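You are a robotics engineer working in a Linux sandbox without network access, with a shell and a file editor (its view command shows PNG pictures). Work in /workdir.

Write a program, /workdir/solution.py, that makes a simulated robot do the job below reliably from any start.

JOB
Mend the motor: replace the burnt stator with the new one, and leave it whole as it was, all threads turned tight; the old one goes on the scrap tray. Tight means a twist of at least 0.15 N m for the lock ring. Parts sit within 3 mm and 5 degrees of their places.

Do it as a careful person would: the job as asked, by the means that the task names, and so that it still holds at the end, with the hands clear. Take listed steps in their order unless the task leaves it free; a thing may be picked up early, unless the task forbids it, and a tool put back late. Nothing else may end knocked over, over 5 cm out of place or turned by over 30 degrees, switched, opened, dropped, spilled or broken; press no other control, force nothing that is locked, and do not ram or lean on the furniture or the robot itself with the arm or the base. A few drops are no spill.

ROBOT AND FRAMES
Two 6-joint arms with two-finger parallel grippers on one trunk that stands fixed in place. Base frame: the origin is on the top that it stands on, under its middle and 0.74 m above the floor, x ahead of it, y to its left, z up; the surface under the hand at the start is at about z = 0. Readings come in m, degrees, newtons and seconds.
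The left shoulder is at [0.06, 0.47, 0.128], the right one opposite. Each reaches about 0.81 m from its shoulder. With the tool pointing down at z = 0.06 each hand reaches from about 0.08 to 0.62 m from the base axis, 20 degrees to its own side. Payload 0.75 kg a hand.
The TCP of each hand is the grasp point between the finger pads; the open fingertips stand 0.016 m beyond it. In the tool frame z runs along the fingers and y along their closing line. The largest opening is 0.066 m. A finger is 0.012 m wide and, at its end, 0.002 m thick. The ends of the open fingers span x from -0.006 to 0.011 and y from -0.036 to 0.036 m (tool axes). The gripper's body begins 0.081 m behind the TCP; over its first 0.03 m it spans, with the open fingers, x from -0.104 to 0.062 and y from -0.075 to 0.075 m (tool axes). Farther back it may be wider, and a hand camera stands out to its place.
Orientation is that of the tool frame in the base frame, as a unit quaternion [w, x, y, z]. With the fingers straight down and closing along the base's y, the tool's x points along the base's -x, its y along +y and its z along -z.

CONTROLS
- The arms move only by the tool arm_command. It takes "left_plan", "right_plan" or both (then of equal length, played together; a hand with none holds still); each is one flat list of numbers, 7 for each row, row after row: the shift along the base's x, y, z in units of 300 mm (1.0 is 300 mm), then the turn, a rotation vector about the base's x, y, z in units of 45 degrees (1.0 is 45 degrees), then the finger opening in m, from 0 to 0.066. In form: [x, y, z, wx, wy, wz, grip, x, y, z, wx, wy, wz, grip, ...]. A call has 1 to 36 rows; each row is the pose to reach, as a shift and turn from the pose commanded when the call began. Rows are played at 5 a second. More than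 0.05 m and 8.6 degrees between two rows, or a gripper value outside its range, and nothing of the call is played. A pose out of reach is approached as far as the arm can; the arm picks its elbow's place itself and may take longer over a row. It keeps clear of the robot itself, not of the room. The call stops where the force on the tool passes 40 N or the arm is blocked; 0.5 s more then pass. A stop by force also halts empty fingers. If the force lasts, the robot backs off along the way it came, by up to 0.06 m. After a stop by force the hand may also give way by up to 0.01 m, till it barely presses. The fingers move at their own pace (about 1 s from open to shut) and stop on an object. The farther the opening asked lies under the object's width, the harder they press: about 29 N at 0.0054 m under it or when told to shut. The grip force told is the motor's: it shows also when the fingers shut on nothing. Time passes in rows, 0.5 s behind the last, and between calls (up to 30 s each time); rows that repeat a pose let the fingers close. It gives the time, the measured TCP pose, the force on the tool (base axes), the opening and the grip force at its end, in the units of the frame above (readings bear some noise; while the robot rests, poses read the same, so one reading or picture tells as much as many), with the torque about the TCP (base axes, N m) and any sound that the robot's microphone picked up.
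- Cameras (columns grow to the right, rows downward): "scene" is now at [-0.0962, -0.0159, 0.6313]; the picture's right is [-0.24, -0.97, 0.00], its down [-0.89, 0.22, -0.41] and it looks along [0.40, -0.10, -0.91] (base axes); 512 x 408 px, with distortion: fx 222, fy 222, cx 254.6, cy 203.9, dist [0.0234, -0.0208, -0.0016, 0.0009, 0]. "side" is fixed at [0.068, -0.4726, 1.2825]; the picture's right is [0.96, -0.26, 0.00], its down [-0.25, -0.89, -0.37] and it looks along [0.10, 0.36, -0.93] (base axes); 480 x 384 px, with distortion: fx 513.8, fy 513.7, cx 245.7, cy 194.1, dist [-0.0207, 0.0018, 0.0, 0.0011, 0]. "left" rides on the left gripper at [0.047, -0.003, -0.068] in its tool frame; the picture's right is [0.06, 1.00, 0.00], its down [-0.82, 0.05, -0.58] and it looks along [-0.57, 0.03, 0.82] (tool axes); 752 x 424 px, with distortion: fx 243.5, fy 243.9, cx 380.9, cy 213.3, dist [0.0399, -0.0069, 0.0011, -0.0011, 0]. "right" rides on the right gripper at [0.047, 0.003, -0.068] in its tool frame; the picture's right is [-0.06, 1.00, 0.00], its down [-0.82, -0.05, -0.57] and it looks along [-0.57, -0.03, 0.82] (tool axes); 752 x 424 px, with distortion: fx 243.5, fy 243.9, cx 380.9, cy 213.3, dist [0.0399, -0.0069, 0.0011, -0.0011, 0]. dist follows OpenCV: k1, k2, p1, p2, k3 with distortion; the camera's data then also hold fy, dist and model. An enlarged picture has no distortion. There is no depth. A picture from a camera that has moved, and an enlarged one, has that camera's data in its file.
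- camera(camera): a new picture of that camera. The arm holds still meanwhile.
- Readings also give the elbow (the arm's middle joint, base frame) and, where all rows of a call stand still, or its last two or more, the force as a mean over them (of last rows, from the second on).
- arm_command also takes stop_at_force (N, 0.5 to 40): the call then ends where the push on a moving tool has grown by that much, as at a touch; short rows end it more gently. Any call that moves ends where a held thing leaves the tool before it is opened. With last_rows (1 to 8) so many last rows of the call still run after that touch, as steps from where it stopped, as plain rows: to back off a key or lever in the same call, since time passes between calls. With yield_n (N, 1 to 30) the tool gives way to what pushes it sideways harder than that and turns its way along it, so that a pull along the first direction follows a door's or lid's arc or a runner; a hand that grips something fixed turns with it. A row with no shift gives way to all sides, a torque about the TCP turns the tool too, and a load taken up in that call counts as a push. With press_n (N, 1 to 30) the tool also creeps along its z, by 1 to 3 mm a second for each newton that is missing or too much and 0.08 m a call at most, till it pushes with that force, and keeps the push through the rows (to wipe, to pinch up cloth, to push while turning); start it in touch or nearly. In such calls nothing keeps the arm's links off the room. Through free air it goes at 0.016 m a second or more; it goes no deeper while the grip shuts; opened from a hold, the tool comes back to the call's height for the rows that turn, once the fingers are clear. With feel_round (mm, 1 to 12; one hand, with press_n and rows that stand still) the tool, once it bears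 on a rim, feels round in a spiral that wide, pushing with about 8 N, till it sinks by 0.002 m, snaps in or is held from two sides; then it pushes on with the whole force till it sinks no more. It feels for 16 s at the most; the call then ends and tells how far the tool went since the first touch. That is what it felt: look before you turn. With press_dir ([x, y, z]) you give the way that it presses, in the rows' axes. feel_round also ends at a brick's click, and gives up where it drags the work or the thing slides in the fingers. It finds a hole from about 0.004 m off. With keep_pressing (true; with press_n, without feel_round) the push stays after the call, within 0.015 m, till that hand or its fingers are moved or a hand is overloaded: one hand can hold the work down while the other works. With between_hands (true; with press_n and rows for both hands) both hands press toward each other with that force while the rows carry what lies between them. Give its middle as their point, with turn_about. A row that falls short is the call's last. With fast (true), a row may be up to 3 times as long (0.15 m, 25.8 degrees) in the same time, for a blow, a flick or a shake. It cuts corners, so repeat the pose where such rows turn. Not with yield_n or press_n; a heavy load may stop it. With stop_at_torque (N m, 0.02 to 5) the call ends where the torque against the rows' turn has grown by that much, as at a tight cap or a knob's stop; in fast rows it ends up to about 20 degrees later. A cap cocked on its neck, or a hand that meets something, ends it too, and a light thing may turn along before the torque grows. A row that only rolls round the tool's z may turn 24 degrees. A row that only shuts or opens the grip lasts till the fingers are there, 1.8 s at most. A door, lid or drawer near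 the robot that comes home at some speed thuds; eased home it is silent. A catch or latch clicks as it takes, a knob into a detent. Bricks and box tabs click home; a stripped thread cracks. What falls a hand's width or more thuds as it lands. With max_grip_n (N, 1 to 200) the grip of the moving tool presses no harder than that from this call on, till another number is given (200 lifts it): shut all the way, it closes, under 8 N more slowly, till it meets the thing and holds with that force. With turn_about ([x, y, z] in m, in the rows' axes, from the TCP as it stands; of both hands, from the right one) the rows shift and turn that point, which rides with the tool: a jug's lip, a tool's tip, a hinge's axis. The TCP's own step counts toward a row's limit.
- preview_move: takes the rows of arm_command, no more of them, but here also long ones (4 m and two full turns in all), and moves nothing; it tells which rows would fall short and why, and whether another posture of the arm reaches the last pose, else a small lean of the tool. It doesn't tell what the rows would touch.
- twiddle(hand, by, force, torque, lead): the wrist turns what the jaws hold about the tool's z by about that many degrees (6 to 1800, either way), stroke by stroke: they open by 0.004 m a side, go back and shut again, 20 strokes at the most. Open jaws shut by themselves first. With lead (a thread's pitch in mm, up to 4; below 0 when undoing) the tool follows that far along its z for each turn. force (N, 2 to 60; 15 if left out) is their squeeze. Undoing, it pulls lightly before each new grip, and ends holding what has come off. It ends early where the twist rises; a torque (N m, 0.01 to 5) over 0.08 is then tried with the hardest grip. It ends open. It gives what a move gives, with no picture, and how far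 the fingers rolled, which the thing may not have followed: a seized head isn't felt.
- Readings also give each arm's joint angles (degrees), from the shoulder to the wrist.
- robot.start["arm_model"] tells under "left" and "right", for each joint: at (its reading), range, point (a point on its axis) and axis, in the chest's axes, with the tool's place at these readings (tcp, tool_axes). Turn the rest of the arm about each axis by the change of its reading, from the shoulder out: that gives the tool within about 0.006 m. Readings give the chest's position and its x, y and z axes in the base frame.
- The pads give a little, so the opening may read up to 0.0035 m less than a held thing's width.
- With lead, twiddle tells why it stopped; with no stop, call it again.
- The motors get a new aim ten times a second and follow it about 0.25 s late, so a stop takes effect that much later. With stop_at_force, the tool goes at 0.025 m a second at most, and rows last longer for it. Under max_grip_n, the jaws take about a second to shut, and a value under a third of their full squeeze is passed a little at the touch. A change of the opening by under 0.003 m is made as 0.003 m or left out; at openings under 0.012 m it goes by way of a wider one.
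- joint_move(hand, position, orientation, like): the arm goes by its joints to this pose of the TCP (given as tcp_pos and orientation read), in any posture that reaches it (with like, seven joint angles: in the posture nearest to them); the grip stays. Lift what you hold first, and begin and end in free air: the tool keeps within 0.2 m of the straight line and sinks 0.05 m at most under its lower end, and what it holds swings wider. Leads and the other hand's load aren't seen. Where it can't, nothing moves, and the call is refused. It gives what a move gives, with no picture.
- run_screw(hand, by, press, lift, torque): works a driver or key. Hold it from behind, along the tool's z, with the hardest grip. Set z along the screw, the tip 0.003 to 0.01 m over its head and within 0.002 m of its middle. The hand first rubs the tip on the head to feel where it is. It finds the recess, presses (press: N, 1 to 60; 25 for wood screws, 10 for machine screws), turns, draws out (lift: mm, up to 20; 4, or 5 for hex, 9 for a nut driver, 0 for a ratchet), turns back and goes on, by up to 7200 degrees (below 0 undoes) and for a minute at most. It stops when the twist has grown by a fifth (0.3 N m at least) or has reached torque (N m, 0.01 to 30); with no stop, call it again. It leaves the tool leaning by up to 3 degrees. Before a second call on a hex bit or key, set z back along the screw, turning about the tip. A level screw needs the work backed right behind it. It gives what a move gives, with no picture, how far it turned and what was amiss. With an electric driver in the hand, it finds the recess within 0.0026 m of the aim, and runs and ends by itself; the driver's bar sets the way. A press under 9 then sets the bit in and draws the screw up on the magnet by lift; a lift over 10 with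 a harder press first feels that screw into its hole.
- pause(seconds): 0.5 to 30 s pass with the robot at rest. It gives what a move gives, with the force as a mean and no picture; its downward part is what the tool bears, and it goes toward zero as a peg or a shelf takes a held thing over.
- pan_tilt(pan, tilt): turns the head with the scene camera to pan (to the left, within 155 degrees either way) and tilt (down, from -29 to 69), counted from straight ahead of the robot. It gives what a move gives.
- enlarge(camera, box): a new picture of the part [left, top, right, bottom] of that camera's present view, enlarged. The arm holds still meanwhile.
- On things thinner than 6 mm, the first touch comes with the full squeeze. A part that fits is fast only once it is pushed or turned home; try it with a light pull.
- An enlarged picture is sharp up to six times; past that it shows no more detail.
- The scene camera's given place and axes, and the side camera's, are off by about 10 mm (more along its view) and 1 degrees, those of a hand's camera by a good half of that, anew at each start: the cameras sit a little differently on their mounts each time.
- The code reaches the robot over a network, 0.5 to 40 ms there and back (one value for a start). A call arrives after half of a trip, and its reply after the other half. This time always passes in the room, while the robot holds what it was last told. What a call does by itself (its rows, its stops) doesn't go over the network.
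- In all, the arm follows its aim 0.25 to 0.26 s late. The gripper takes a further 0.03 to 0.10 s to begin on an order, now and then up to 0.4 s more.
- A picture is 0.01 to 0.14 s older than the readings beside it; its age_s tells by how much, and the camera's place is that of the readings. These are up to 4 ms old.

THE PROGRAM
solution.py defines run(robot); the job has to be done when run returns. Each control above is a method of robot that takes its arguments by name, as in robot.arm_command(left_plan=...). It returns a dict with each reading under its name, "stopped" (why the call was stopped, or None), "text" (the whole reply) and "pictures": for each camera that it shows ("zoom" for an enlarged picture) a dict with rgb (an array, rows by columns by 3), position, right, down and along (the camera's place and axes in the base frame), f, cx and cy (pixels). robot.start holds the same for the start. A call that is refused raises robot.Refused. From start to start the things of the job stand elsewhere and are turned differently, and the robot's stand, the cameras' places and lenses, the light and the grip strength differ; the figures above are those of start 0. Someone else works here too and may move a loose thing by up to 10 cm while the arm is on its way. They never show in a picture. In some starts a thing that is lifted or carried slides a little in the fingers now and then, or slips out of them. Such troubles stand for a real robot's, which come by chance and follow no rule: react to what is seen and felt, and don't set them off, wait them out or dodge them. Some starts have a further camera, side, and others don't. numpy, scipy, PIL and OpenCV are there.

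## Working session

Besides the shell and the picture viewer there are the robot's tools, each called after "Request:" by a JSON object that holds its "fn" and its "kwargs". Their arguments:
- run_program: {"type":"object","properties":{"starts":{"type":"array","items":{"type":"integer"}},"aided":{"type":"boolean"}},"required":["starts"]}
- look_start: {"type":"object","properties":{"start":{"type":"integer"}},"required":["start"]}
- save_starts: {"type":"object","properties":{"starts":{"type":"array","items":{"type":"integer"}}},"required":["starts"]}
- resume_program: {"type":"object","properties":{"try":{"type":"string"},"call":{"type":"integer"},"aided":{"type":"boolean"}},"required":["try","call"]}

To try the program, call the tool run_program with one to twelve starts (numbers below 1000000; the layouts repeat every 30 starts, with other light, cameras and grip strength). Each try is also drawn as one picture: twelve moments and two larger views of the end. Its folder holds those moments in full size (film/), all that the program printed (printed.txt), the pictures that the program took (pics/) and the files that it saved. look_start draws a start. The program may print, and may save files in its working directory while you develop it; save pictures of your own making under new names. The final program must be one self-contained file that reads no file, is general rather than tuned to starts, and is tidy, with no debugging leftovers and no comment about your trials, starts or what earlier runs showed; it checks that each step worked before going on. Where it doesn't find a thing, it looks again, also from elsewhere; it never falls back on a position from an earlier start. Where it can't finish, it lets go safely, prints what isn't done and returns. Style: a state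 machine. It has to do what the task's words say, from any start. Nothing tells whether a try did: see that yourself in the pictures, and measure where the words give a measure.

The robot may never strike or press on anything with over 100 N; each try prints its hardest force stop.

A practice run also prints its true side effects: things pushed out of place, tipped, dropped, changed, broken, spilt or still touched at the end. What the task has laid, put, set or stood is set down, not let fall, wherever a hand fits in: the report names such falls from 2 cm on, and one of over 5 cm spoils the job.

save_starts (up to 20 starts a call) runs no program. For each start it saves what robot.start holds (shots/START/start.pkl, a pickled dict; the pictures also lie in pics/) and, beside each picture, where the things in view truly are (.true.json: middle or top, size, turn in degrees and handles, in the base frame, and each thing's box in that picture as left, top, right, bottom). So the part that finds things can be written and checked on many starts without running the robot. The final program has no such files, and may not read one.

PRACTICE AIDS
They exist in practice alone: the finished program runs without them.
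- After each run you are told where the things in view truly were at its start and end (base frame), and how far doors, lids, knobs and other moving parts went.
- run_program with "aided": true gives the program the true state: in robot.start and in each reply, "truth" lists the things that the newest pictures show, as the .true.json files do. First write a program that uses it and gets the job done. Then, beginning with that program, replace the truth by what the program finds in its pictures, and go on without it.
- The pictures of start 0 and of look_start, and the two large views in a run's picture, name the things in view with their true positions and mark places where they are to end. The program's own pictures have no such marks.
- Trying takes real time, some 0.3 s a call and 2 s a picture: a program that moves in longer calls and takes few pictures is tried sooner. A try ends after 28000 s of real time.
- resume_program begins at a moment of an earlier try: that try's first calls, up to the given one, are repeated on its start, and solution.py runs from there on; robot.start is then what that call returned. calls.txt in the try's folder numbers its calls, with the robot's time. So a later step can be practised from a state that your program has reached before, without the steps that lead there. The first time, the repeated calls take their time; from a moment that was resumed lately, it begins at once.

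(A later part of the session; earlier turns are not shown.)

```bash
cd /workdir; cat src/h_room.py src/a_geom.py src/b_view.py; cat dv.py t_bench.py dev.sh build.sh
```

```text
# ---------------------------------------------------------------- room to move; solids are rows (x, y, radius, low, high)

MARGIN = 0.03
SPARE = 0.014       # by how much the fingers open wider than a part
TRUNK = np.array([(0.0, 0.0, 0.055, 0.0, 0.02), (0.0, 0.0, 0.04, 0.0, 0.7)])
TABLE = np.array([(0.0, 0.0, 2.0, -0.1, 0.0)])


def placed(bulk, T):
    solids = np.array(bulk, float)
    foot = apply(T, solids[:, [0, 1, 3]])
    return np.c_[foot[:, :2], solids[:, 2], foot[:, 2], foot[:, 2] + solids[:, 4] - solids[:, 3]]


def hand_bulk(opening):
    """The fingers, the body, the camera and the wrist, in the tool's frame."""
    fingers = [(x, side * (opening / 2 + 0.001 + min(0.45 * back, 0.025)), TIP[2] - back)
               for back in (0, 0.012, 0.025, 0.04, 0.06, 0.08) for side in (-1, 1)
               for x in (0.006 + 0.19 * back, -0.001 - 0.36 * back)]
    body = [(x, y, -0.081) for x in np.linspace(-0.104, 0.062, 7) for y in np.linspace(-0.075, 0.075, 7)]
    camera = [(x, y, -0.055) for x in (0.03, 0.07) for y in (-0.022, 0.022)]
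    wrist = [(x, y, z) for x in (-0.04, 0.04) for y in (-0.04, 0.04) for z in (-0.14, -0.2)]
    return np.array([(x, y, 0.002, z, z + 0.05) for x, y, z in fingers + body + camera + wrist])


def gaps(movers, solids):
    """For each mover and solid: the gap sideways, and how far the mover is above and below the solid."""
    a, b = movers[:, None], solids[None]
    return (np.hypot(a[..., 0] - b[..., 0], a[..., 1] - b[..., 1]) - a[..., 2] - b[..., 2],
            a[..., 3] - b[..., 4], b[..., 3] - a[..., 4])


def clearance(movers, solids):
    return float(np.max(gaps(movers, solids), 0).min(initial=1.0))


def rise(movers, solids):
    """By how much movers have to be raised to pass over the solids."""
    beside, above, _ = gaps(movers, solids)
    return float(np.where(beside < MARGIN, MARGIN - above, 0).max(initial=0.0))


def nearby(solids, place, distance):
    return solids[np.hypot(*(solids[:, :2] - place[:2]).T) - solids[:, 2] < distance]


def upright(T):
    return shift(*T[:3, 3]) @ turn(EZ, heading(T[:3, 0]))


def levelled(T):
    """The pose of a lying part, rolled about its axis till its x axis is level."""
    across = unit(np.cross(EZ, T[:3, 2]))
    return frame(np.column_stack([across, np.cross(T[:3, 2], across), T[:3, 2]]), T[:3, 3])


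def alike(a, b):
    """Whether two poses of the tool put the fingers in about the same places."""
    return (np.linalg.norm(apply(a, TIP) - apply(b, TIP)) < 0.012
            and abs(a[:3, 1] @ b[:3, 1]) > 0.94 and a[:3, 2] @ b[:3, 2] > 0.96)


class Room:
    """Where things are believed to be, and the choices of grasps, places and ways that follow from it."""

    def __init__(self, shoulders):
        self.stand, self.scrap, self.spares, self.leaflet = Stand(), ScrapTray(), SparesTray(), Leaflet()
        self.guard, self.rotor, self.ring, self.old, self.new = Guard(), Rotor(), Ring(), OldStator(), NewStator()
        self.parts = [self.guard, self.rotor, self.ring, self.old, self.new]
        self.bases = np.array([(x, y, 0.1, 0, 0.17) for x, y, _ in shoulders])
        self.table = np.zeros((0, 3))       # the outline of the free table
        self.shunned = []                   # places where putting something by has failed

    def things(self, *without):
        return [thing for thing in [self.stand, self.scrap, self.spares, self.leaflet, *self.parts]
                if thing.pose is not None and thing not in without]

    def walls(self):
        """What is too high to pass over: the robot's trunk, and the wall right behind the leaflet."""
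        back = 0.6 if self.leaflet.pose is None else self.leaflet.place[0] + 0.2
        return np.vstack([TRUNK, (back + 10, 0, 10, 0, 2)])

    def groups(self, *without, robot=True):
        return [placed(thing.bulk, thing.pose) for thing in self.things(*without)] + [self.walls(), self.bases] * robot

    def obstacles(self, *without, robot=True):
        return np.concatenate([np.zeros((0, 5))] + self.groups(*without, robot=robot))

    def seat(self, part, turns=0):
        return self.stand.pose @ shift(0, 0, part.seat) @ turn(EZ, part.home_yaw + turns * part.repeat)

    def on_stand(self, part):
        if part.pose is None:
            return False
        off = part.place - self.stand.place
        return np.hypot(*off[:2]) < 0.006 and part.seat - 0.008 < off[2] < part.entry - 0.002

    def move_stand(self, pose):
        """Notes a new pose of the stand, and of all that is on it."""
        for part in list(filter(self.on_stand, self.parts)):
            part.pose = pose @ inv(self.stand.pose) @ part.pose
        self.stand.pose = pose

    def strain(self, arm, part, tool, groups, width=0.0):
        """How awkward it is to work on a part with the tool at a pose: little reach, little room, much roll."""
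        hand = placed(hand_bulk(max(width, part.width) + SPARE), tool)
        reach = min(arm.reach(tool), arm.reach(raised(tool, part.lift)))
        room = [clearance(hand, nearby(solids, tool[:3, 3], 0.2)) for solids in groups]
        return (np.exp(-np.maximum([reach] + room, -0.1) / 0.01).sum() + 0.03 * (arm.roll(tool) / 90) ** 2
                + np.interp(lean(tool @ DOWN), (0, 38, 180), (0, 0.038, 20)))

    def best_seat(self, arm, part, hold):
        """The strain of the best turn at which to mount a part that is held so, and the part's pose then."""
        groups = self.groups(self.stand, *self.parts)
        seats = [self.seat(part, turns) for turns in range(360 // part.repeat)]
        return best((self.strain(arm, part, seat @ inv(hold), groups) + 0.02 * (turns > 0), seat)
                    for turns, seat in enumerate(seats))

    def best_drop(self, arm, part, hold):
        """The strain of the best turn at which to lay a part that is held so on the scrap tray, and its pose then."""
        groups = self.groups(part)
        poses = [shift(*self.scrap.place + self.scrap.floor * EZ) @ turn(EZ, yaw) for yaw in range(0, 360, 15)]
        return best((self.strain(arm, part, pose @ inv(hold), groups), pose) for pose in poses)

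    def best_grasp(self, arm, part, then=None):
        """The strain of the best grasp for a part where it is, and that grasp; then: what is to be done with it."""
        groups = self.groups(part)
        if self.on_stand(part):
            groups = self.groups(self.stand, *filter(self.on_stand, self.parts))
        later = {way: then(arm, part, part.hold(way.side, way.tilt))[0] if then else 0.0 for way in part.grasps()}
        if not self.on_stand(part):
            detours = {way: min(later.values()) + (4 if way.width > part.width else 1) for way in part.makeshifts()}
            later = detours if part.lies else detours | later
        return best((self.strain(arm, part, way.tool(part.pose), groups, way.width) + cost
                     + 5 * any(alike(way.tool(part.pose), tool) for tool in part.missed), way)
                    for way, cost in later.items())

    def best_arm(self, arms, part, then=None):
        """The arm that takes a part with more ease and then does something with it, or else puts it by."""
        def strain(arm):
            cost, way = self.best_grasp(arm, part, then)
            return cost if then else cost + self.parking(arm, part, part.hold(way.side, way.tilt))[0]

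        return min(arms, key=strain)

    def reserved(self, *without):
        """The room that a hand will need over the trays and over the parts that are put by."""
        spots = [(self.scrap.place, 0.01)] + [(part.place, part.grip) for part in self.parts
                                              if part not in without and not self.on_stand(part)]
        return np.array([solid for (x, y, _), height in spots
                         for solid in ((x, y, 0.045, 0, 0.3), (x, y, 0.105, height + 0.09, 0.3))])

    def parking(self, arm, part, hold, stance=np.eye(4)):
        """The strain of putting by a part that is held so at the roomiest place on the table, and its pose then."""
        solids, kept, hand = self.obstacles(part), self.reserved(part), hand_bulk(part.width + SPARE)
        footprint = max(np.hypot(x, y) + radius for x, y, radius, low, _ in part.bulk if low == 0)
        side, slanted, choices = yaw_of(stance @ inv(hold)), lean(DOWN @ hold) > SLANT, []
        regrasps = part.lying_grasps() if lean(stance) > 50 else [part.grasp(other) for other in part.sides]
        least, widest = (-0.008, 150) if slanted else (0.002, 90)

        def leeway(tool):
            return min(clearance(placed(hand, tool), near), arm.reach(tool) + 0.015, arm.reach(raised(tool, 0.05)) + 0.015)

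        for way in -np.sign(arm.chain.shoulder[1]) * np.arange(-24, 76, 3):
            for radius in np.arange(0.24, 0.52, 0.02):
                place = arm.chain.shoulder * (1, 1, 0) + radius * toward(way)
                near = nearby(solids, place, 0.2)
                edge = cv2.pointPolygonTest(self.table[:, :2].astype(np.float32), place[:2].tolist(), True) - footprint
                if min(edge, clearance(placed(part.bulk[:1], shift(*place)), near)) < 0:
                    continue
                rolls = []
                for roll in range(-widest, widest + 1, 30):
                    pose = shift(*place) @ turn(EZ, way + roll - side) @ stance
                    room = min(edge, clearance(placed(part.bulk, pose), np.concatenate([near, kept])),
                               leeway(pose @ inv(hold)))
                    if room > least and slanted:
                        room = min(room, max(leeway(other.tool(pose)) for other in regrasps))
                    if room > least:
                        rolls.append((2 * np.exp(-room / 0.015) + 0.0005 * abs(roll)
                                      + sum(np.linalg.norm(place - other) < 0.07 for other in self.shunned)
                                      + 0.2 * np.linalg.norm(place - self.stand.place), pose))
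                choices += sorted(rolls, key=lambda choice: choice[0])[:1]
        distinct, start = [], raised(part.pose, 0.02) @ inv(hold)
        for cost, pose in sorted(choices, key=lambda choice: choice[0]):
            if len(distinct) < 8 and all(np.linalg.norm((pose - other)[:3, 3]) > 0.05 for _, other in distinct):
                distinct.append((cost + self.way(arm, start, raised(pose, MARGIN) @ inv(hold), part, hold)[0], pose))
        return best(distinct + [(np.inf, None)])

    def way(self, arm, start, goal, part, hold):
        """The strain and the poses of a way for the hand, and a part that it may hold, over and round everything."""
        foot, hand = arm.chain.shoulder * (1, 1, 0), hand_bulk(part.width if part else OPEN)
        solids = np.concatenate([self.obstacles(part, robot=False), self.bases, TABLE])
        shares = np.linspace(0, 1, len(arm.line(start, goal, 0.02)) + 1)
        (first, way0), (last, way1) = ((np.hypot(*(T[:3, 3] - foot)[:2]), heading(T[:3, 3] - foot)) for T in (start, goal))
        routes = [((0, 1), (first, last), (way0, way1))]
        if len(shares) > 8:
            routes += [((0, 0.25, 0.75, 1), (first, radius, radius, last),
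                        (way0, way0 + cut * (way1 - way0), way1 - cut * (way1 - way0), way1))
                       for radius in np.arange(0.25, 0.47, 0.03) for cut in (0, 0.25)]
        plans, straight = [], arm.between(start, goal, shares)
        for knots, radii, ways in routes:
            poses = [frame(T[:3, :3], foot + radius * toward(way) + T[2, 3] * EZ)
                     for T, radius, way in zip(straight, np.interp(shares, knots, radii), np.interp(shares, knots, ways))]
            heights, crowding = [], 0.0
            for T in poses:
                movers = np.concatenate([placed(hand, T)] + ([placed(part.bulk, T @ hold)] if part else []))
                heights.append(T[2, 3] + rise(movers, nearby(solids, T[:3, 3], 0.22)))
                crowding = max(crowding, 0.02 - clearance(movers, self.walls()))
            heights = ndimage.maximum_filter1d(heights, 3)
            heights = np.minimum(np.maximum.accumulate(heights), np.maximum.accumulate(heights[::-1])[::-1])
            poses = [raised(T, height - T[2, 3]) for T, height in zip(poses, heights)]
            short = max(0.0, 0.005 - min(arm.reach(T) for T in poses))
            plans.append((heights.max() + heights.mean() + 0.2 * np.abs(np.diff(radii)).sum() + 30 * (short + crowding), poses))
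        return best(plans)
import enum
import itertools
import typing

import cv2
import numpy as np
from scipy import ndimage
from scipy.spatial.transform import Rotation

MM = 0.001
EX, EY, EZ = np.eye(3)


# ---------------------------------------------------------------- geometry

def rot(vector):
    return Rotation.from_rotvec(vector).as_matrix()


def rotvec(matrix):
    return Rotation.from_matrix(matrix[:3, :3]).as_rotvec()


def frame(rotation=None, origin=(0, 0, 0)):
    T = np.eye(4)
    if rotation is not None:
        T[:3, :3] = rotation
    T[:3, 3] = origin
    return T


def shift(x, y, z):
    return frame(None, (x, y, z))


def turn(axis, degrees):
    return frame(rot(np.asarray(axis, float) * np.radians(degrees)))


def inv(T):
    return frame(T[:3, :3].T, -T[:3, :3].T @ T[:3, 3])


def apply(T, points):
    return np.asarray(points, float) @ T[:3, :3].T + T[:3, 3]


def difference(a, b):
    """Shift and turn, in the base frame's axes, that take pose b to pose a."""
    return np.concatenate([a[:3, 3] - b[:3, 3], rotvec(a[:3, :3] @ b[:3, :3].T)])


def unit(v):
    return v / (np.linalg.norm(v, axis=-1, keepdims=True) + 1e-12)


def heading(v):
    return np.degrees(np.arctan2(v[1], v[0]))


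def toward(degrees):
    return np.array([np.cos(np.radians(degrees)), np.sin(np.radians(degrees)), 0.0])


def wrap(degrees, period=360.0):
    return (degrees + period / 2) % period - period / 2


def lean(T):
    """Angle between a frame's z axis and the vertical, in degrees."""
    return np.degrees(np.arccos(np.clip(T[2, 2], -1, 1)))


def best(choices):
    """Of tuples that begin with a cost, the cheapest."""
    return min(choices, key=lambda choice: choice[0])


# ---------------------------------------------------------------- pictures

class View:
    """A picture with its lens, its camera's nominal place, and colour maps."""

    def __init__(self, picture):
        self.rgb = np.asarray(picture["rgb"], np.float32)[..., :3]
        self.height, self.width = self.rgb.shape[:2]
        self.focal = np.array([picture["f"], picture.get("fy", picture["f"])], float)
        self.centre = np.array([picture["cx"], picture["cy"]], float)
        self.dist = np.array(picture.get("dist", np.zeros(5)), float)
        axes = np.array([picture["right"], picture["down"], picture["along"]], float).T
        u, _, vt = np.linalg.svd(axes)
        self.pose = frame(u @ vt, picture["position"])
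        self.maps = {}

    def project(self, points):
        """Pixels of points given in the camera's frame."""
        points = np.asarray(points, float)
        depth = np.maximum(points[..., 2], 1e-3)
        x, y = np.clip(points[..., 0] / depth, -2.2, 2.2), np.clip(points[..., 1] / depth, -2.2, 2.2)
        k1, k2, p1, p2, k3 = self.dist
        r2 = x * x + y * y
        s2 = np.minimum(r2, 3.5)
        gain = 1 + s2 * (k1 + s2 * (k2 + s2 * k3))
        xd = x * gain + 2 * p1 * x * y + p2 * (r2 + 2 * x * x)
        yd = y * gain + p1 * (r2 + 2 * y * y) + 2 * p2 * x * y
        return np.stack([xd, yd], -1) * self.focal + self.centre

    def rays(self, pixels):
        """Directions, in the camera's frame and of depth 1, through pixels."""
        pixels = np.asarray(pixels, float)
        ray = np.concatenate([(pixels - self.centre) / self.focal, np.ones(pixels.shape[:-1] + (1,))], -1)
        for _ in range(6):
            ray[..., :2] += (pixels - self.project(ray)) / self.focal
        return ray

    def inside(self, pixels, margin=2.0):
        return ((pixels[..., 0] > margin) & (pixels[..., 0] < self.width - 1 - margin)
                & (pixels[..., 1] > margin) & (pixels[..., 1] < self.height - 1 - margin))

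    def map(self, name):
        """How strongly each pixel has a colour, roughly independent of brightness."""
        if name not in self.maps:
            r, g, b = np.moveaxis(cv2.GaussianBlur(self.rgb, (0, 0), 0.7), -1, 0)
            level = (r + g + b) / 3 + 25
            self.maps[name] = {
                "any": lambda: 2 * np.sqrt(np.stack([r, g, b], -1) / 255 + 0.02),
                "yellow": lambda: (np.minimum(r, 1.3 * g) - b) / level,
                "blue": lambda: (b - r) / level - 0.5 * np.sqrt(level / 255),
                "teal": lambda: (np.minimum(g, 1.25 * b) - r) / level,
                "green": lambda: (g - r) / level,
                "orange": lambda: np.clip(np.minimum(r - g, 1.5 * (g - b)) / level, 0, 0.5),
                "copper": lambda: np.sqrt(r / 60),
                "coil": lambda: (np.minimum(np.maximum(r, g), 1.5 * g) - b) / level,
                "red": lambda: (r - 1.5 * g) / level,
                "dark": lambda: -np.sqrt(np.maximum(np.maximum(r, g), b) / 255) * 1.5,
            }[name]().astype(np.float32)
        return self.maps[name]

    def sample(self, image, pixels):
        flat = np.asarray(pixels, np.float32).reshape(-1, 2)
        rows = np.resize(flat, (len(flat) // 1024 + 1, 1024, 2))
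        out = cv2.remap(image, rows, None, cv2.INTER_LINEAR, borderMode=cv2.BORDER_REPLICATE)
        return out.reshape(-1, *image.shape[2:])[:len(flat)].reshape(pixels.shape[:-1] + image.shape[2:])


class Stencil:
    """Directions in which a camera's view is blocked. Called with points of its frame, it tells which lie there."""

    SCALE, SIZE = 400, 1600

    def __init__(self):
        self.canvas = np.zeros((self.SIZE, self.SIZE), np.uint8)

    def spots(self, points):
        return np.round(points[..., :2] / np.maximum(points[..., 2:], 1e-3) * self.SCALE + self.SIZE / 2).astype(np.int32)

    def fill(self, corners):
        cv2.fillPoly(self.canvas, [self.spots(corners)], 1)

    def stroke(self, points, radius):
            if min(a[2], b[2]) > 0.01:
                width = int(2 * self.SCALE * radius / min(a[2], b[2])) + 4
                cv2.line(self.canvas, self.spots(a).tolist(), self.spots(b).tolist(), 1, width)

    def __call__(self, points):
        index = np.clip(self.spots(points), 0, self.SIZE - 1)
        return self.canvas[index[..., 1], index[..., 0]] > 0
import json, pickle, glob, sys, os
import numpy as np, cv2
np.set_printoptions(precision=4, suppress=True, linewidth=170)
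for f in sorted(glob.glob('/workdir/src/*.py')):
    exec(compile(open(f).read(),f,'exec'))
from montage import montage
def loadpic(path):
    d=json.load(open(path[:-4]+'.json')); d['rgb']=cv2.imread(path)[...,::-1].copy(); return d
def loadview(path): return View(loadpic(path))
def quatT(p,q): return frame(Rotation.from_quat([q[1],q[2],q[3],q[0]]).as_matrix(),p)
def bgr(v): return np.ascontiguousarray(v.rgb[...,::-1]).astype(np.uint8)
def crop(v,box,k=4,grid=10):
    x0,y0,x1,y1=box; im=cv2.resize(bgr(v)[y0:y1,x0:x1],None,fx=k,fy=k,interpolation=cv2.INTER_CUBIC)
    for x in range(-(-x0//grid)*grid,x1,grid): cv2.putText(im,str(x),(int((x-x0+.5)*k),10),0,0.3,(0,0,255)); cv2.line(im,(int((x-x0+.5)*k),0),(int((x-x0+.5)*k),5),(0,0,255))
    for y in range(-(-y0//grid)*grid,y1,grid): cv2.putText(im,str(y),(6,int((y-y0+.5)*k)),0,0.3,(0,0,255)); cv2.line(im,(0,int((y-y0+.5)*k)),(5,int((y-y0+.5)*k)),(0,0,255))
    return im
def overlay(view, edges, T, im=None, k=1, col=(255,0,255), covered=None):
    if im is None: im=cv2.resize(bgr(view),None,fx=k,fy=k,interpolation=cv2.INTER_CUBIC)
    edges=in_sight(view,edges,T,covered)
    if len(edges):
        for p in view.project(apply(T,edges.points)):
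            cv2.circle(im,tuple(int(round(((x+.5)*k-.5)*8)) for x in p),10,col,-1,cv2.LINE_AA,3)
    return im
from scipy.optimize import least_squares
def bundle(obs, make, p0, free, rounds=(5,3,3), verbose=True):
    """obs: list of dict(views,T,cov); make(p)->model(eye)."""
    p=dict(p0)
    for reach in rounds:
        data=[]
        for o in obs:
            eye=inv(o['T'])[:3,3]; mk=o.get('make',make)
            e=mk(p)(eye); e.idx=np.arange(len(e))
            for v in o['views']:
                part=in_sight(v,e,o['T'],o.get('cov'))
                if len(part)==0: continue
                at,n,cl=find_edges(v,part,o['T'],max(2.5,reach*.001*v.focal[0]))
                data.append((o,eye,v,part.idx,at,n,cl,len(e),part.colour))
        def res(pp,Ts):
            out=[]
            for o,eye,v,idx,at,n,cl,N,_ in data:
                e=o.get('make',make)(pp)(eye)
                if len(e)!=N: out.append(None); continue
                out.append(((v.project(apply(Ts[id(o)],e.points[idx]))-at)*n).sum(1))
            return out
        Ts={id(o):o['T'] for o in obs}
        r0=res(p,Ts); off=np.cumsum([0]+[len(r) for r in r0]); J=np.zeros((off[-1],len(free)+6*len(obs)))
        for k,name in enumerate(free):
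            pp=dict(p); pp[name]+=1e-7
            for i,r in enumerate(res(pp,Ts)):
                if r is not None: J[off[i]:off[i+1],k]=(r-r0[i])/1e-7
        oi={id(o):i for i,o in enumerate(obs)}
        for k in range(6):
            for i,r in enumerate(res(p,{a:nudge(T,1e-6*np.eye(6)[k]) for a,T in Ts.items()})):
                J[off[i]:off[i+1],len(free)+6*oi[id(data[i][0])]+k]=(r-r0[i])/1e-6
        r=np.concatenate(r0); cl=np.concatenate([d[6] for d in data]); x=np.zeros(J.shape[1])
        reg=np.r_[np.full(len(free),1/.003**2),np.concatenate([1/np.array(o.get('sig',[.02]*3+[.1]*3))**2 for o in obs])]
        for s in (3,2,1.2,.8,.8):
            w=cl/(1+((r+J@x)/s)**2)**2
            H=J.T@(J*w[:,None])+np.diag(reg); x=-np.linalg.solve(H,J.T@(w*r))
        for k,name in enumerate(free): p[name]+=x[k]
        for i,o in enumerate(obs): o['T']=nudge(o['T'],x[len(free)+6*i:][:6])
    sd=np.sqrt(np.diag(np.linalg.inv(H))); rr=r+J@x; names=np.concatenate([d[8] for d in data])
    if verbose:
        print({n:f'{p[n]*1000:.2f}+-{sd[k]*1000:.2f}' for k,n in enumerate(free)})
        print({str(n):(round(float(((np.abs(rr)<1.5)&(cl>.3))[names==n].mean()),2),round(float(np.median(np.abs(rr[names==n]))),2)) for n in np.unique(names)})
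    return p
def loadlog(run):
    L=pickle.load(open(run+'/log.pkl','rb')); fs=[f for f in sorted(glob.glob(run+'/pics/*.png')) if '/000_' not in f]
    assert len(fs)==len(L),(len(fs),len(L))
    for l,f in zip(L,fs): l['view']=loadview(f); l['file']=f
    return L
def loadrec(run):
    L=pickle.load(open(run+'/rec.pkl','rb'))
    for l in L:
        vs=[]
        for d in l['views']:
            v=View.__new__(View); v.__dict__=dict(d); v.rgb=d['rgb'].astype(np.float32); v.height,v.width=v.rgb.shape[:2]; v.maps={}; vs.append(v)
        l['views']=vs
    return L
class _U(pickle.Unpickler):
    def persistent_load(s,p): return None if p=='robot' else globals()[p]
Chain.length=.606
def loadjob(run,tag='*'): return _U(open(sorted(glob.glob(f'{run}/job_{tag}*.pkl'))[0],'rb')).load()[0]
def truth(i): return {t['name']:t for t in json.load(open(f'shots/{i%30}/pics/000_scene.true.json'))['things'] if 'centre' in t}
def recs(run):
    L=pickle.load(open(run+'/rec.pkl','rb')); fs=[f for f in sorted(glob.glob(run+'/pics/*.png'),key=lambda f:int(f.split('/')[-1].split('_')[0])) if '/000_' not in f]
    cs=[(int(l.split()[0]),l.split()[3]) for l in open(run+'/calls.txt') if l[0].isdigit() and l.split()[3] in ('camera','enlarge')]
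    cs=cs[-len(fs):]
    for l in L:
        k=max(i for i,(c,_) in enumerate(cs) if c<=l['call']); j=k
        while cs[j][1]!='camera': j-=1
        l['files']=[fs[j]]+([fs[k]] if k>j else [])
    return L
def roomof(l):
    room=Room([np.array([.06,.47,.128]),np.array([.06,-.47,.128])])
    for t in [room.stand,room.scrap,room.spares,room.leaflet]+room.parts: t.pose=l['room'].get(type(t).__name__)
    return room
def showfit(view,model,T,covered,im=None):
    e=in_sight(view,model(inv(T)[:3,3]),T,covered); im=bgr(view) if im is None else im
    if not len(e): return im
    at,n,cl=find_edges(view,e,T,2.5); p=view.project(apply(T,e.points)); ok=(cl>.3)&(abs(((p-at)*n).sum(1))<1.5)
    for q,o in zip(p,ok): cv2.circle(im,tuple(int(round(x*8)) for x in q),10,(0,255,0) if o else (255,0,255),-1,cv2.LINE_AA,3)
    return im
from dv import *
import time, collections
class FakeArm(Arm):
    def __init__(s,l,vs): s.l,s.vs,s.name=l,vs,l['hand']
    def camera(s): return s.l['cam']
    def cover(s): return finger_cover(s.l['tic'],s.l['opening']) if s.l['tic'] is not None else Stencil()
    def closer(s,v,p): return s.vs
    def look(s): return s.vs[0]
def cases(pattern,tags,things=None):
    for run in sorted(glob.glob(pattern)):
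        if not os.path.exists(run+'/rec.pkl'): continue
        fs=sorted(glob.glob(run+'/pics/*.png'))
        for l in recs(run):
            if l['tag'] in tags and l['hand']!='scene' and (not things or l['thing'] in things) and l['pre'] is not None:
                f=l['files']
                if l['tag']=='search' and len(f)>1: f=[f[0],fs[fs.index(f[0])+1]]
                room=roomof(l); th=next(t for t in room.things() if type(t).__name__==l['thing']); th.pose=l['pre'].copy()
                yield run,l,[loadview(x) for x in f],room,th
if __name__=='__main__':
    out=collections.defaultdict(list); ims=[]
    for run,l,vs,room,th in cases(sys.argv[1],sys.argv[2].split(','),sys.argv[3:]):
        arm=FakeArm(l,vs); S=Sight(room); got=[]; note=S.note; S.note=lambda e,v,t,f:(got.append(f),note(e,v,t,f)); t0=time.time(); on=th in room.parts and room.on_stand(th); hid=S.hidden(arm,th)
        r=S.search(arm,vs[0],th,th.place,(.13,.13),1) if l['tag']=='search' else S.locate(arm,th,vs)
        sh=got[0].share() if got else 0; z=(l['cam']@got[0].pose)[2,3]*1000 if got else np.nan
        out[l['tag'],l['thing'],'stand' if on else 'table'].append(f"{sh:.2f}/{z:.1f}"+(f"<{run[-7:]}:{l['call']}>" if sh<.7 else ''))
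        if sh<.7: ims.append(showfit(vs[-1],th.model,got[0].pose if got else inv(l['cam'])@th.pose,hid))
    for k,v in sorted(out.items()): print(*k,' '.join(v))
    if ims: montage(ims[:12],'v/a.png',3,500)
#!/bin/bash
# usage: dev.sh STOP MAXTRY [RUN CALL] [extra files]
cd /workdir; R=None; [ -n "$3" ] && [ "$3" != "-" ] && R="('$3',$4)"
(cat src/*.py harness.py "${@:5}"; echo "STOP='$1'; MAXTRY=$2; RESUME=$R") > solution.py; python3 -m py_compile solution.py
#!/bin/bash
cd /workdir; cat src/*.py "$@" > solution.py; python3 -m py_compile solution.py
```

```bash
cd /workdir; cat harness.py; cat ed.py; cat src/d_fingers.py; grep -n "hold\|Trying" runs/054_start71/log.txt | tail -50
```

```text
# ================= development harness
import pickle, io, time, glob, os, traceback
np.set_printoptions(precision=4, suppress=True, linewidth=200)
_print=print
def print(*a,**k):
    with open('log.txt','a') as f: _print(*a,**k,file=f)
    if a and str(a[0]).startswith(('Trying','Not done','!')) and not str(a[0]).endswith(': drop.'): _print(*[str(x)[:150] for x in a],**k)
H=dict(robot=None,calls=0,truth={},fits=[])
class Counting:
    def __init__(s,robot): s.r=robot; s.start=robot.start; s.Refused=robot.Refused
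    def __getattr__(s,name):
        def f(**kw):
            H['calls']+=1; r=getattr(s.r,name)(**kw)
            if isinstance(r.get('truth'),list):
                for t in r['truth']:
                    if 'centre' in t: H['truth'][t['name']]=t
            if 'time' in r: H['t']=r['time']
            for l in r.get('text','').split('\n'):
                if l.startswith(('heard','stopped')) or 'out of reach' in l: print(f"      [{H['calls']}] {l[:200]} {r.get('heard')!r}")
            return r
        return f
class Pk(pickle.Pickler):
    def persistent_id(s,o):
        if o is H['robot']: return 'robot'
        if isinstance(o,type) and globals().get(o.__name__) is o: return o.__name__
class Unpk(pickle.Unpickler):
    def persistent_load(s,p): return H['robot'] if p=='robot' else globals()[p]
def keep(job,tag):
    tr=job.trouble; job.trouble=None
    Pk(open(f"job_{H['calls']}_{tag}.pkl",'wb')).dump((job,tr and (str(tr),getattr(tr,'thing',None)))); job.trouble=tr
def mm(v): return (np.asarray(v)*1000).round(1)
def brief(a):
    T=a.pose(); s=f"{a.name[0]} tip={mm(a.tip())} roll={a.roll(T):.0f} lean={np.degrees(rotvec(turn(EZ,-yaw_of(T))@T@inv(DOWN)))[:2].round(1)} F={a.force} w={a.opening}"
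    if a.held: s+=f' part={mm(a.held.place)} lean {lean(a.held.pose):.1f} yaw {a.held.yaw:.1f}'
    return s
def spy(cls,name,after,before=None):
    orig=getattr(cls,name)
    def f(*a,**k):
        pre=before(*a,**k) if before else None
        H['fits']=[] if cls is Sight and (name!='hold' or len(a)<3) else H['fits']
        r=orig(*a,**k); s=after(pre,r,*a,**k)
        if s: print(f"  [{H['calls']}] {name}: {s}")
        return r
    setattr(cls,name,f)
_refine=refine
def refine(views,model,*a,**k):
    f=_refine(views,model,*a,**k); H['fits'].append(f); f.of=type(getattr(model,'__self__',None)).__name__; H['views']=views; return f
def shares(): return f"{max([f.share() for f in H['fits'][-3:]],default=0):.2f}/{len(H['fits'])} shown {H['fits'][-1].shown if H['fits'] else 0:.2f}"
REC=[]
def rec(tag,eye,thing,pre):
    if H.get('record') and 'views' in H:
        REC.append(dict(tag=tag,call=H['calls'],hand=eye.name,thing=type(thing).__name__,pre=pre,pose=thing.pose,cam=eye.camera(),tic=getattr(eye,'tool_in_camera',None),opening=getattr(eye,'opening',0),
            room={type(t).__name__:t.pose for t in H['job'].room.things()}))
        pickle.dump(REC,open('rec.pkl','wb'))
def ty():
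    T=H['truth']; r=H['job'].room
    return f" <true {wrap(T['new stator']['yaw']-T['thrust stand']['yaw'],30):.0f} bel {wrap(r.new.yaw-r.stand.yaw,30):.0f}>" if 'new stator' in T and 'thrust stand' in T and r.new.pose is not None and H['job'].step.name in('FIT_STATOR','TIGHTEN') else ''
def th(t): return f'{t.name} '+('-' if t.pose is None else f'{mm(t.place)} yaw {t.yaw:.1f}')+ty()
def cp(t): return None if t.pose is None else t.pose.copy()
def mv(p,t): return '' if p is None else f'moved {mm(t.place-p[:3,3])}'
spy(Sight,'search',lambda p,r,s,eye,v,t,*a,**k:(rec('search',eye,t,p),f'{eye.name} {bool(r)} {shares()} {th(t)} {mv(p,t)}')[1],lambda s,eye,v,t,*a,**k:cp(t))
spy(Sight,'locate',lambda p,r,s,a,t,*x:(rec('locate',a,t,p),f'{r} {shares()} {th(t)} {mv(p,t)}')[1],lambda s,a,t,*x:cp(t))
spy(Sight,'fingers',lambda p,r,s,a:f'{a.name} {r.share():.2f} {mm(difference(r.pose,p)[:3])}',lambda s,a:a.tool_in_camera)
spy(Sight,'stand',lambda p,r,s,a,*x:(rec('stand',a,s.room.stand,p),f"{[f for f in H['fits'] if f.of=='Stand'][-1].share():.2f}/{len(H['fits'])} corr {mm(difference(a.pose(),p)[:3])} {np.degrees(difference(a.pose(),p)[3:]).round(1)} {th(s.room.stand)}")[1],lambda s,a,*x:a.pose())
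spy(Sight,'hold',lambda p,r,s,a,*x:None if x and len(x[0])<2 and H['fits'][-1].share()>.7 else (rec('hold',a,a.held,p),f"{H['fits'][-1].share():.2f} {mm(difference(a.hold,p)[:3])} {np.degrees(difference(a.hold,p)[3:]).round(1)} {brief(a)}")[1],lambda s,a,*x:a.hold)
spy(Worker,'fly',lambda p,r,s,a,g:f'miss {mm(a.miss(g)[:3])} '+brief(a))
spy(Worker,'grip',lambda p,r,s,a,part,g:f'{g.side:.0f} tilt {g.tilt} w {g.width} hold {mm(apply(a.hold,part.grip*EZ)-TIP)} '+brief(a))
spy(Worker,'release',lambda p,r,s,a,h:p,lambda s,a,h:brief(a))
def trace(a): H['trace'].append(f"{a.held.place[2]*1000:.1f}:{a.force[2]:.0f}" if a.held else '')
_play=Arm.play
def play(a,*x,**k):
    r=_play(a,*x,**k)
    if H.get('mode')=='feel' and a.held: H['trace'].append(f"{a.held.place[2]*1000:.1f}:{a.force[2]:.0f}")
    if H.get('mode')=='settle': H['trace'].append(f"\n       miss {mm(a.miss(*H['target'])[:3])} lag {np.degrees(a.aim-a.joints).round(2)} moved {np.degrees(a.joints-a.before).round(2)} slack {np.degrees(a.slack).round(2)} F={a.force}")
    if H.get('mode')=='enter' and a.held: e=mm(a.held.place-H['job'].room.stand.place-a.held.entry*EZ); H['trace'].append(f"({e[0]},{e[1]},{e[2]}){a.force[2]:.0f}")
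    return r
Arm.play=play
def begin(m):
    def f(*a,**k): H['mode']=m; H['trace']=[]
    return f
def end(p,r,*a,**k): H['mode']=None; return f'{r} '+' '.join(H['trace'])
def bs(a,target,point=TIP,**k): H['mode']='settle'; H['target']=(target,point); H['trace']=[f'miss {mm(a.miss(target,point)[:3])}']
def es(p,r,a,*x,**k):
    H['mode']=None; m=a.miss(*H['target'])
    return None if r or np.linalg.norm(m[:3])<(H.get('settle') or .003) else ' '.join(H['trace'])
spy(Arm,'settle',es,bs)
spy(Arm,'feel',end,begin('feel')); spy(Worker,'enter',end,begin('enter'))
_twist=Worker.twist
def twist(s,a,start,angles,l):
    r=_twist(s,a,start,angles,l); print(f"{angles[-1]:.0f}:{a.torque[2]:.2f}/{r*1000:.1f}",end=' '); return r
Worker.twist=twist
def run(robot):
    R=H['robot']=Counting(robot); H['record']=True
    if RESUME:
        job,tr=Unpk(open(glob.glob(f'/workdir/runs/{RESUME[0]}/job_{RESUME[1]}_*.pkl')[0],'rb')).load(); H['calls']=RESUME[1]
        for a in job.arms: a.snapped=False; a.__dict__.setdefault('span',a.held.width if a.held else 0)
        for p in job.room.parts: p.__dict__.setdefault('missed',[])
        if tr: job.trouble=Lost(tr[1]) if tr[1] else Trouble(tr[0])
    else: job=Job(R)
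    H['job']=job; t0=time.time()
    if 'custom' in globals(): return custom(job)
    while job.state is not State.END and job.state.name!=STOP and job.attempts<MAXTRY and H['calls']<2500:
        print(f"== {job.state.name} call {H['calls']} t={H.get('t')} real {time.time()-t0:.0f}s cpu {time.process_time():.0f}s"); job.advance(); keep(job,job.state.name)
    print(f"!== {job.state.name} call {H['calls']} t={H.get('t')} real {time.time()-t0:.0f}s cpu {time.process_time():.0f}s")
    for t in job.room.things(): print('  believed',th(t))
def sub(p,*pairs):
    p='/workdir/src/'+p; s=open(p).read()
    for a,b in pairs:
        assert s.count(a)==1,(p,a,s.count(a))
        s=s.replace(a,b)
    open(p,'w').write(s)

# ---------------------------------------------------------------- the fingers (tool frame)

TIP = np.array([0.0025, 0.0, 0.016])
FINGER_BACK = np.array([0.171, 0.403, -0.899])
FINGER_FAR = np.array([-0.337, 0.093, -0.937])


def finger_corners(opening, side):
    flip = np.array([1, side, 1])
    inner = TIP + (0.005, side * opening / 2, 0)
    return inner + (0, side * 0.0016, 0), inner, inner - 0.01 * EX, FINGER_BACK * flip, FINGER_FAR * flip


def finger_edges(opening):
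    edges = Edges()
    for side in (-1, 1):
        outer, inner, far, back, down = finger_corners(opening, side)
        edges += line(outer + 0.001 * back, outer + 0.016 * back, -side * EY, "dark", 14)
        edges += line(inner, far, side * EY, "dark", 14)
        edges += line(far + 0.001 * down, far + 0.03 * down, side * EY, "dark", 14)
    return edges


def finger_cover(tool_in_camera, opening):
    stencil = Stencil()
    for side in (-1, 1):
        outer, inner, far, back, down = finger_corners(opening - 0.0008, side)
        outer, inner, bulge = outer + 0.0005 * EZ, inner + 0.0005 * EZ, outer + 0.036 * back + 0.002 * EX
        stencil.fill(apply(tool_in_camera, [inner, outer, bulge, bulge + side * 0.2 * EY,
                                            far + 0.08 * down + side * 0.3 * EY, far + 0.08 * down, far]))
    return stencil


def find_fingers(views, guess, opening):
    """The tool's frame in its camera's frame."""
    def model(eye):
        return finger_edges(opening)

    tries = [best_shift(views[0], model, shift(0, 0, depth * MM) @ guess, 0.2) for depth in range(-21, 22, 7)]
    fits = [refine(views, model, pose, [0.02] * 3 + [0.4] * 3, [25, 12, 6, 4], prior=guess)
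            for pose, _ in sorted(tries, key=lambda t: -t[1])[:3]]
    return max(fits, key=Fit.share)

53:  [143] grip: -134 tilt 0 w 0.024 hold [ 0.7 -0.1 -0.8] l tip=[280.8   1.3  80.2] roll=-150 lean=[-0.2  0.2] F=[-1.9  6.   1.2] w=0.022 part=[281.4   1.   79. ] lean 0.0 yaw -80.3
57:  [158] grip: -74 tilt 0 w 0.024 hold [-0.3  0.   0.6] l tip=[281.7   0.8  82.5] roll=-150 lean=[-0.1  0.2] F=[-3.4  6.4  0.3] w=0.022 part=[281.4   1.   79.8] lean 0.0 yaw -140.8
60:  [171] hold: 0.96 [-0.5 -0.   0.6] [ 1.1 -2.   0. ] l tip=[165.1 234.4  32.4] roll=-0 lean=[0.1 0.6] F=[ 0.4 -0.7  2.7] w=0.022 part=[165.4 233.6  29.1] lean 1.9 yaw 7.5
69:  [198] grip: 30 tilt 10 w 0.0305 hold [ 0.5 -0.7 -0.3] r tip=[280.9   1.7  67. ] roll=5 lean=[  0.3 -10.1] F=[-0.6 -2.2  2.4] w=0.0296 part=[281.4   1.   62.2] lean 0.0 yaw 40.0
73:  [207] hold: 0.93 [-0.2  0.7  0.3] [ 0.  -0.2 -0. ] r tip=[ 283.4 -263.5   68.9] roll=3 lean=[ 0.3 -9.9] F=[ 1.  -0.6  2. ] w=0.0296 part=[ 283.2 -263.7   63.9] lean 0.0 yaw 15.0
82:  [239] grip: 285 tilt 10 w 0.0305 hold [0.5 0.7 0. ] l tip=[349.6 256.3  10.1] roll=-47 lean=[  0.5 -10. ] F=[ 2.4 -2.  -0.1] w=0.029 part=[350.3 256.9   5. ] lean 0.0 yaw -5.7
84:  [245] hold: 0.72 [-0.2  0.1 -0.3] [-0.3 -0.8  0. ] l tip=[280.1  -0.5 106.9] roll=33 lean=[ 0.7 -9.6] F=[  3.9 -10.3   0.7] w=0.029 part=[280.2  -0.5 102.1] lean 2.1 yaw 40.1
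86:  [249] hold: 0.75 [-0.   0.  -0.2] [-0.1 -0.1  0. ] l tip=[280.6   0.4 103.5] roll=33 lean=[ 0.3 -7.7] F=[ 0.3 -0.8  2.8] w=0.029 part=[280.5   0.5  98.7] lean 0.3 yaw 40.2
88:  [253] hold: 0.75 [ 0.   0.  -0.3] [-0.1 -0.1  0. ] l tip=[281.8   1.7  97.7] roll=32 lean=[ 0.3 -6.9] F=[-1.4 -0.9 -2.4] w=0.029 part=[281.6   2.   93. ] lean 0.8 yaw 40.1
99:  [293] grip: 285 tilt 0 w 0.024 hold [ 0.4  0.6 -0. ] l tip=[166.8 231.2   1.9] roll=-1 lean=[ 0.1 -0.2] F=[ 2.  -0.8  3.4] w=0.022 part=[167.2 231.8  -0.1] lean 0.0 yaw 8.2
101:  [298] hold: 0.93 [ 0.2  0.1 -0.5] [-0.1  0.   0. ] l tip=[281.3   1.  103.9] roll=30 lean=[0.9 0.4] F=[  4.9 -11.7   2.4] w=0.022 part=[280.6   1.5 102.9] lean 1.6 yaw 40.1
103:  [302] hold: 0.93 [ 0.1  0.1 -0.4] [-0.3 -0.2  0. ] l tip=[282.4   2.1  98. ] roll=30 lean=[ 0.7 -1. ] F=[ 2.3 -3.8  1.1] w=0.022 part=[281.7   2.6  97.1] lean 0.3 yaw 39.9
105:  [305] hold: 0.92 [ 0.2  0.1 -0.5] [ 0.1 -0.2 -0. ] l tip=[282.    0.5  94.9] roll=30 lean=[ 0.3 -1.2] F=[ 2.4 -5.   1.9] w=0.022 part=[281.3   1.1  94. ] lean 0.2 yaw 39.9
117:  [340] grip: 45 tilt 0 w 0.024 hold [-1.2  0.6  1.1] l tip=[281.8  -0.3  83.1] roll=150 lean=[-0.6  0.3] F=[ 3.5 -7.   0.6] w=0.0223 part=[281.4   1.   80. ] lean 0.0 yaw 40.3
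121:  [381] grip: -15 tilt 0 w 0.024 hold [-0.5  0.2 -0.1] l tip=[281.5   0.4  81.5] roll=150 lean=[-0.5  0.2] F=[-3.   7.8  0.5] w=0.022 part=[281.4   1.   79.6] lean 0.0 yaw 100.4
125:  [426] grip: -75 tilt 0 w 0.024 hold [-1.1  0.2  0.6] l tip=[281.5  -0.1  81.2] roll=150 lean=[-0.4  0.2] F=[1.1 0.9 1.7] w=0.022 part=[281.4   1.   78.6] lean 0.0 yaw 160.5
129:  [470] grip: 225 tilt 0 w 0.024 hold [ 0.1  0.3 -0.4] l tip=[281.6   1.   79.1] roll=150 lean=[-0.2 -0. ] F=[ 0.9 -1.3  2.3] w=0.022 part=[281.4   1.   77.5] lean 0.0 yaw -139.4
137:  [510] grip: 270 tilt 8 w 0.018 hold [-0.4 -0.4  0.2] l tip=[479.3 494.5  45.3] roll=2 lean=[-0.1 -8.1] F=[-0.1 -1.6  4.4] w=0.0168 part=[479.8 494.1   0.7] lean 0.0 yaw 95.0
139:  [516] hold: 0.95 [ 0.   0.2 -0.5] [-0.2 -0.2  0. ] l tip=[280.9   1.1 147.9] roll=14 lean=[-0.  -8.1] F=[ 3.1 -5.6 -0.6] w=0.0168 part=[280.7   0.4 102.7] lean 0.7 yaw 39.0
141:  [520] hold: 0.93 [ 0.1  0.1 -0.5] [-0.  -0.1 -0. ] l tip=[281.8   2.1 136.8] roll=15 lean=[ 0.6 -8.1] F=[ 0.9 -3.4  1.6] w=0.0168 part=[282.1   2.   91.9] lean 0.2 yaw 39.4
143:  [523] hold: 0.93 [ 0.1  0.1 -0.4] [-0.  -0.1 -0. ] l tip=[280.8   1.4 133. ] roll=15 lean=[ 0.3 -7.9] F=[-0.5  0.4  2. ] w=0.0168 part=[280.8   1.3  88.1] lean 0.2 yaw 39.4
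156:  [571] grip: 45 tilt 20 w 0.024 hold [-0.3  0.   0.3] r tip=[ 438.6 -444.1  126.4] roll=-1 lean=[ -0.5 -20.3] F=[ 2.7  0.1 -0.3] w=0.0232 part=[ 438.9 -444.1   -1.8] lean 0.0 yaw -42.0
158:  [575] hold: 0.29 [ 3.  -1.5  4.7] [0.9 0.9 0.6] r tip=[288.9   1.8 260.3] roll=24 lean=[  0.5 -20.4] F=[-5.5 -8.5 -6.4] w=0.0232 part=[288.    1.2 126.7] lean 0.9 yaw 38.8
159:  [576] hold: 0.81 [-0.6 -0.3  0.9] [ 0.1 -0.2 -0.1] r tip=[288.9   1.8 260.3] roll=24 lean=[  0.5 -20.4] F=[-5.5 -8.5 -6.4] w=0.0232 part=[288.3   2.1 126.1] lean 0.7 yaw 38.8
161:  [579] hold: 0.42 [3.3 0.2 5.9] [ 0.4 -0.1  1.4] r tip=[279.1  -5.3 169.5] roll=25 lean=[  0.2 -21.3] F=[2.4 5.2 0.2] w=0.0232 part=[279.1  -3.9  28.7] lean 0.3 yaw 38.5
162:  [580] hold: 0.80 [-1.3  0.1  0.8] [ 0.3 -0.1  0.8] r tip=[279.1  -5.3 169.5] roll=25 lean=[  0.2 -21.3] F=[2.4 5.2 0.2] w=0.0232 part=[279.1  -2.5  28.4] lean 0.4 yaw 37.7
164:  [585] hold: 0.82 [ 0.1  0.1 -0.1] [-0.1  0.  -0. ] r tip=[280.2  -2.8 171.2] roll=27 lean=[ -0.6 -21.7] F=[-3.3 -6.2 -3.8] w=0.0232 part=[282.1   1.3  30.1] lean 1.2 yaw 39.4
169:Trying to push the guard on: the wire guard has slipped off the stand's axis.
174:  [627] hold: 0.39 [0. 0. 0.] [-0.  0. -0.] r tip=[283.3   0.8 281.9] roll=28 lean=[ -0.1 -21.1] F=[-5.7 -9.  -8.1] w=0.0232 part=[283.9   3.5 140.8] lean 0.4 yaw 39.9
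175:  [628] hold: 0.36 [0. 0. 0.] [-0.  0. -0.] r tip=[283.3   0.8 281.9] roll=28 lean=[ -0.1 -21.1] F=[-5.7 -9.  -8.1] w=0.0232 part=[283.9   3.5 140.8] lean 0.4 yaw 39.9
177:  [631] hold: 0.35 [0. 0. 0.] [-0.  0. -0.] r tip=[279.7  -5.3 176.1] roll=27 lean=[  0.3 -20.5] F=[ 4.7  9.8 -1.4] w=0.0232 part=[279.3  -4.1  35. ] lean 0.3 yaw 39.5
178:  [632] hold: 0.33 [0. 0. 0.] [-0.  0. -0.] r tip=[279.7  -5.3 176.1] roll=27 lean=[  0.3 -20.5] F=[ 4.7  9.8 -1.4] w=0.0232 part=[279.3  -4.1  35. ] lean 0.3 yaw 39.5
180:  [636] hold: 0.40 [0. 0. 0.] [-0.  0. -0.] r tip=[281.5  -0.5 172.9] roll=28 lean=[  0.3 -20.7] F=[-0.3  0.5  0.9] w=0.0232 part=[281.2   1.2  31.8] lean 0.1 yaw 40.1
181:Trying to push the guard on: the thrust stand isn't seen where it was expected.
189:  [650] hold: 0.37 [ 5.5 -0.3 -8.3] [-0.   4.1 -0.2] r tip=[284.7   3.2 271.8] roll=28 lean=[  1.2 -20.6] F=[0.2 0.2 0.5] w=0.0229 part=[282.3  -3.5 136.5] lean 4.4 yaw 39.8
190:  [651] hold: 0.27 [0. 0. 0.] [-0.  0.  0.] r tip=[284.7   3.2 271.8] roll=28 lean=[  1.2 -20.6] F=[0.2 0.2 0.5] w=0.0229 part=[282.3  -3.5 136.5] lean 4.4 yaw 39.8
192:  [654] hold: 0.37 [0. 0. 0.] [-0.  0.  0.] r tip=[279.1  -6.8 169.2] roll=29 lean=[  0.  -24.8] F=[-0.7 -0.2 -1. ] w=0.0229 part=[279.8  -3.6  33.8] lean 0.2 yaw 40.2
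193:  [654] hold: 0.37 [0. 0. 0.] [-0.  0.  0.] r tip=[279.1  -6.8 169.2] roll=29 lean=[  0.  -24.8] F=[-0.7 -0.2 -1. ] w=0.0229 part=[279.8  -3.6  33.8] lean 0.2 yaw 40.2
199:  [658] hold: 0.35 [0. 0. 0.] [-0.  0.  0.] r tip=[289.8 -13.5 169.8] roll=28 lean=[  0.6 -22.3] F=[ 5.2  7.  -1.7] w=0.0229 part=[289.  -16.1  34.4] lean 2.6 yaw 38.6
200:  [658] hold: 0.35 [0. 0. 0.] [-0.  0.  0.] r tip=[289.8 -13.5 169.8] roll=28 lean=[  0.6 -22.3] F=[ 5.2  7.  -1.7] w=0.0229 part=[289.  -16.1  34.4] lean 2.6 yaw 38.6
203:  [685] hold: 0.36 [0. 0. 0.] [-0.  0.  0.] r tip=[285.7 -18.9 167.5] roll=29 lean=[  0.4 -24.5] F=[ 3.7  6.6 -1.1] w=0.0229 part=[285.5 -16.4  32. ] lean 0.5 yaw 38.9
204:  [686] hold: 0.21 [0. 0. 0.] [-0.  0.  0.] r tip=[285.7 -18.9 167.5] roll=29 lean=[  0.4 -24.5] F=[ 3.7  6.6 -1.1] w=0.0229 part=[285.5 -16.4  32. ] lean 0.5 yaw 38.9
210:  [690] hold: 0.32 [0. 0. 0.] [-0.  0.  0.] r tip=[267.1   6.8 171.8] roll=22 lean=[  0.7 -24.5] F=[5.2 5.1 0.9] w=0.0229 part=[266.4   9.3  36.4] lean 0.6 yaw 35.8
211:  [690] hold: 0.32 [0. 0. 0.] [-0.  0.  0.] r tip=[267.1   6.8 171.8] roll=22 lean=[  0.7 -24.5] F=[5.2 5.1 0.9] w=0.0229 part=[266.4   9.3  36.4] lean 0.6 yaw 35.8
214:  [715] hold: 0.37 [ 8.7  1.5 -6. ] [-0.8  4.1  0.2] r tip=[247.3   6.3 165.8] roll=21 lean=[  1.3 -24. ] F=[-0.9 12.3  5.9] w=0.0232 part=[242.7  -2.3  32.3] lean 5.3 yaw 37.0
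215:Trying to push the guard on: the thrust stand isn't seen where it was expected.
223:  [728] hold: 0.26 [ 6.9  0.3 -4.6] [-0.2  3.   0. ] r tip=[ 463.5 -449.5  171.2] roll=-1 lean=[ -0.6 -30.5] F=[2.8 0.4 7.2] w=0.0229 part=[ 461.3 -449.7   37.9] lean 1.5 yaw -46.0
227:Trying to push the guard on: the wire guard isn't seen where it was expected.
286:Trying to get back to a safe pose: the wire guard isn't seen anywhere.
292:Trying to push the guard on: the wire guard isn't seen where it was expected.
```

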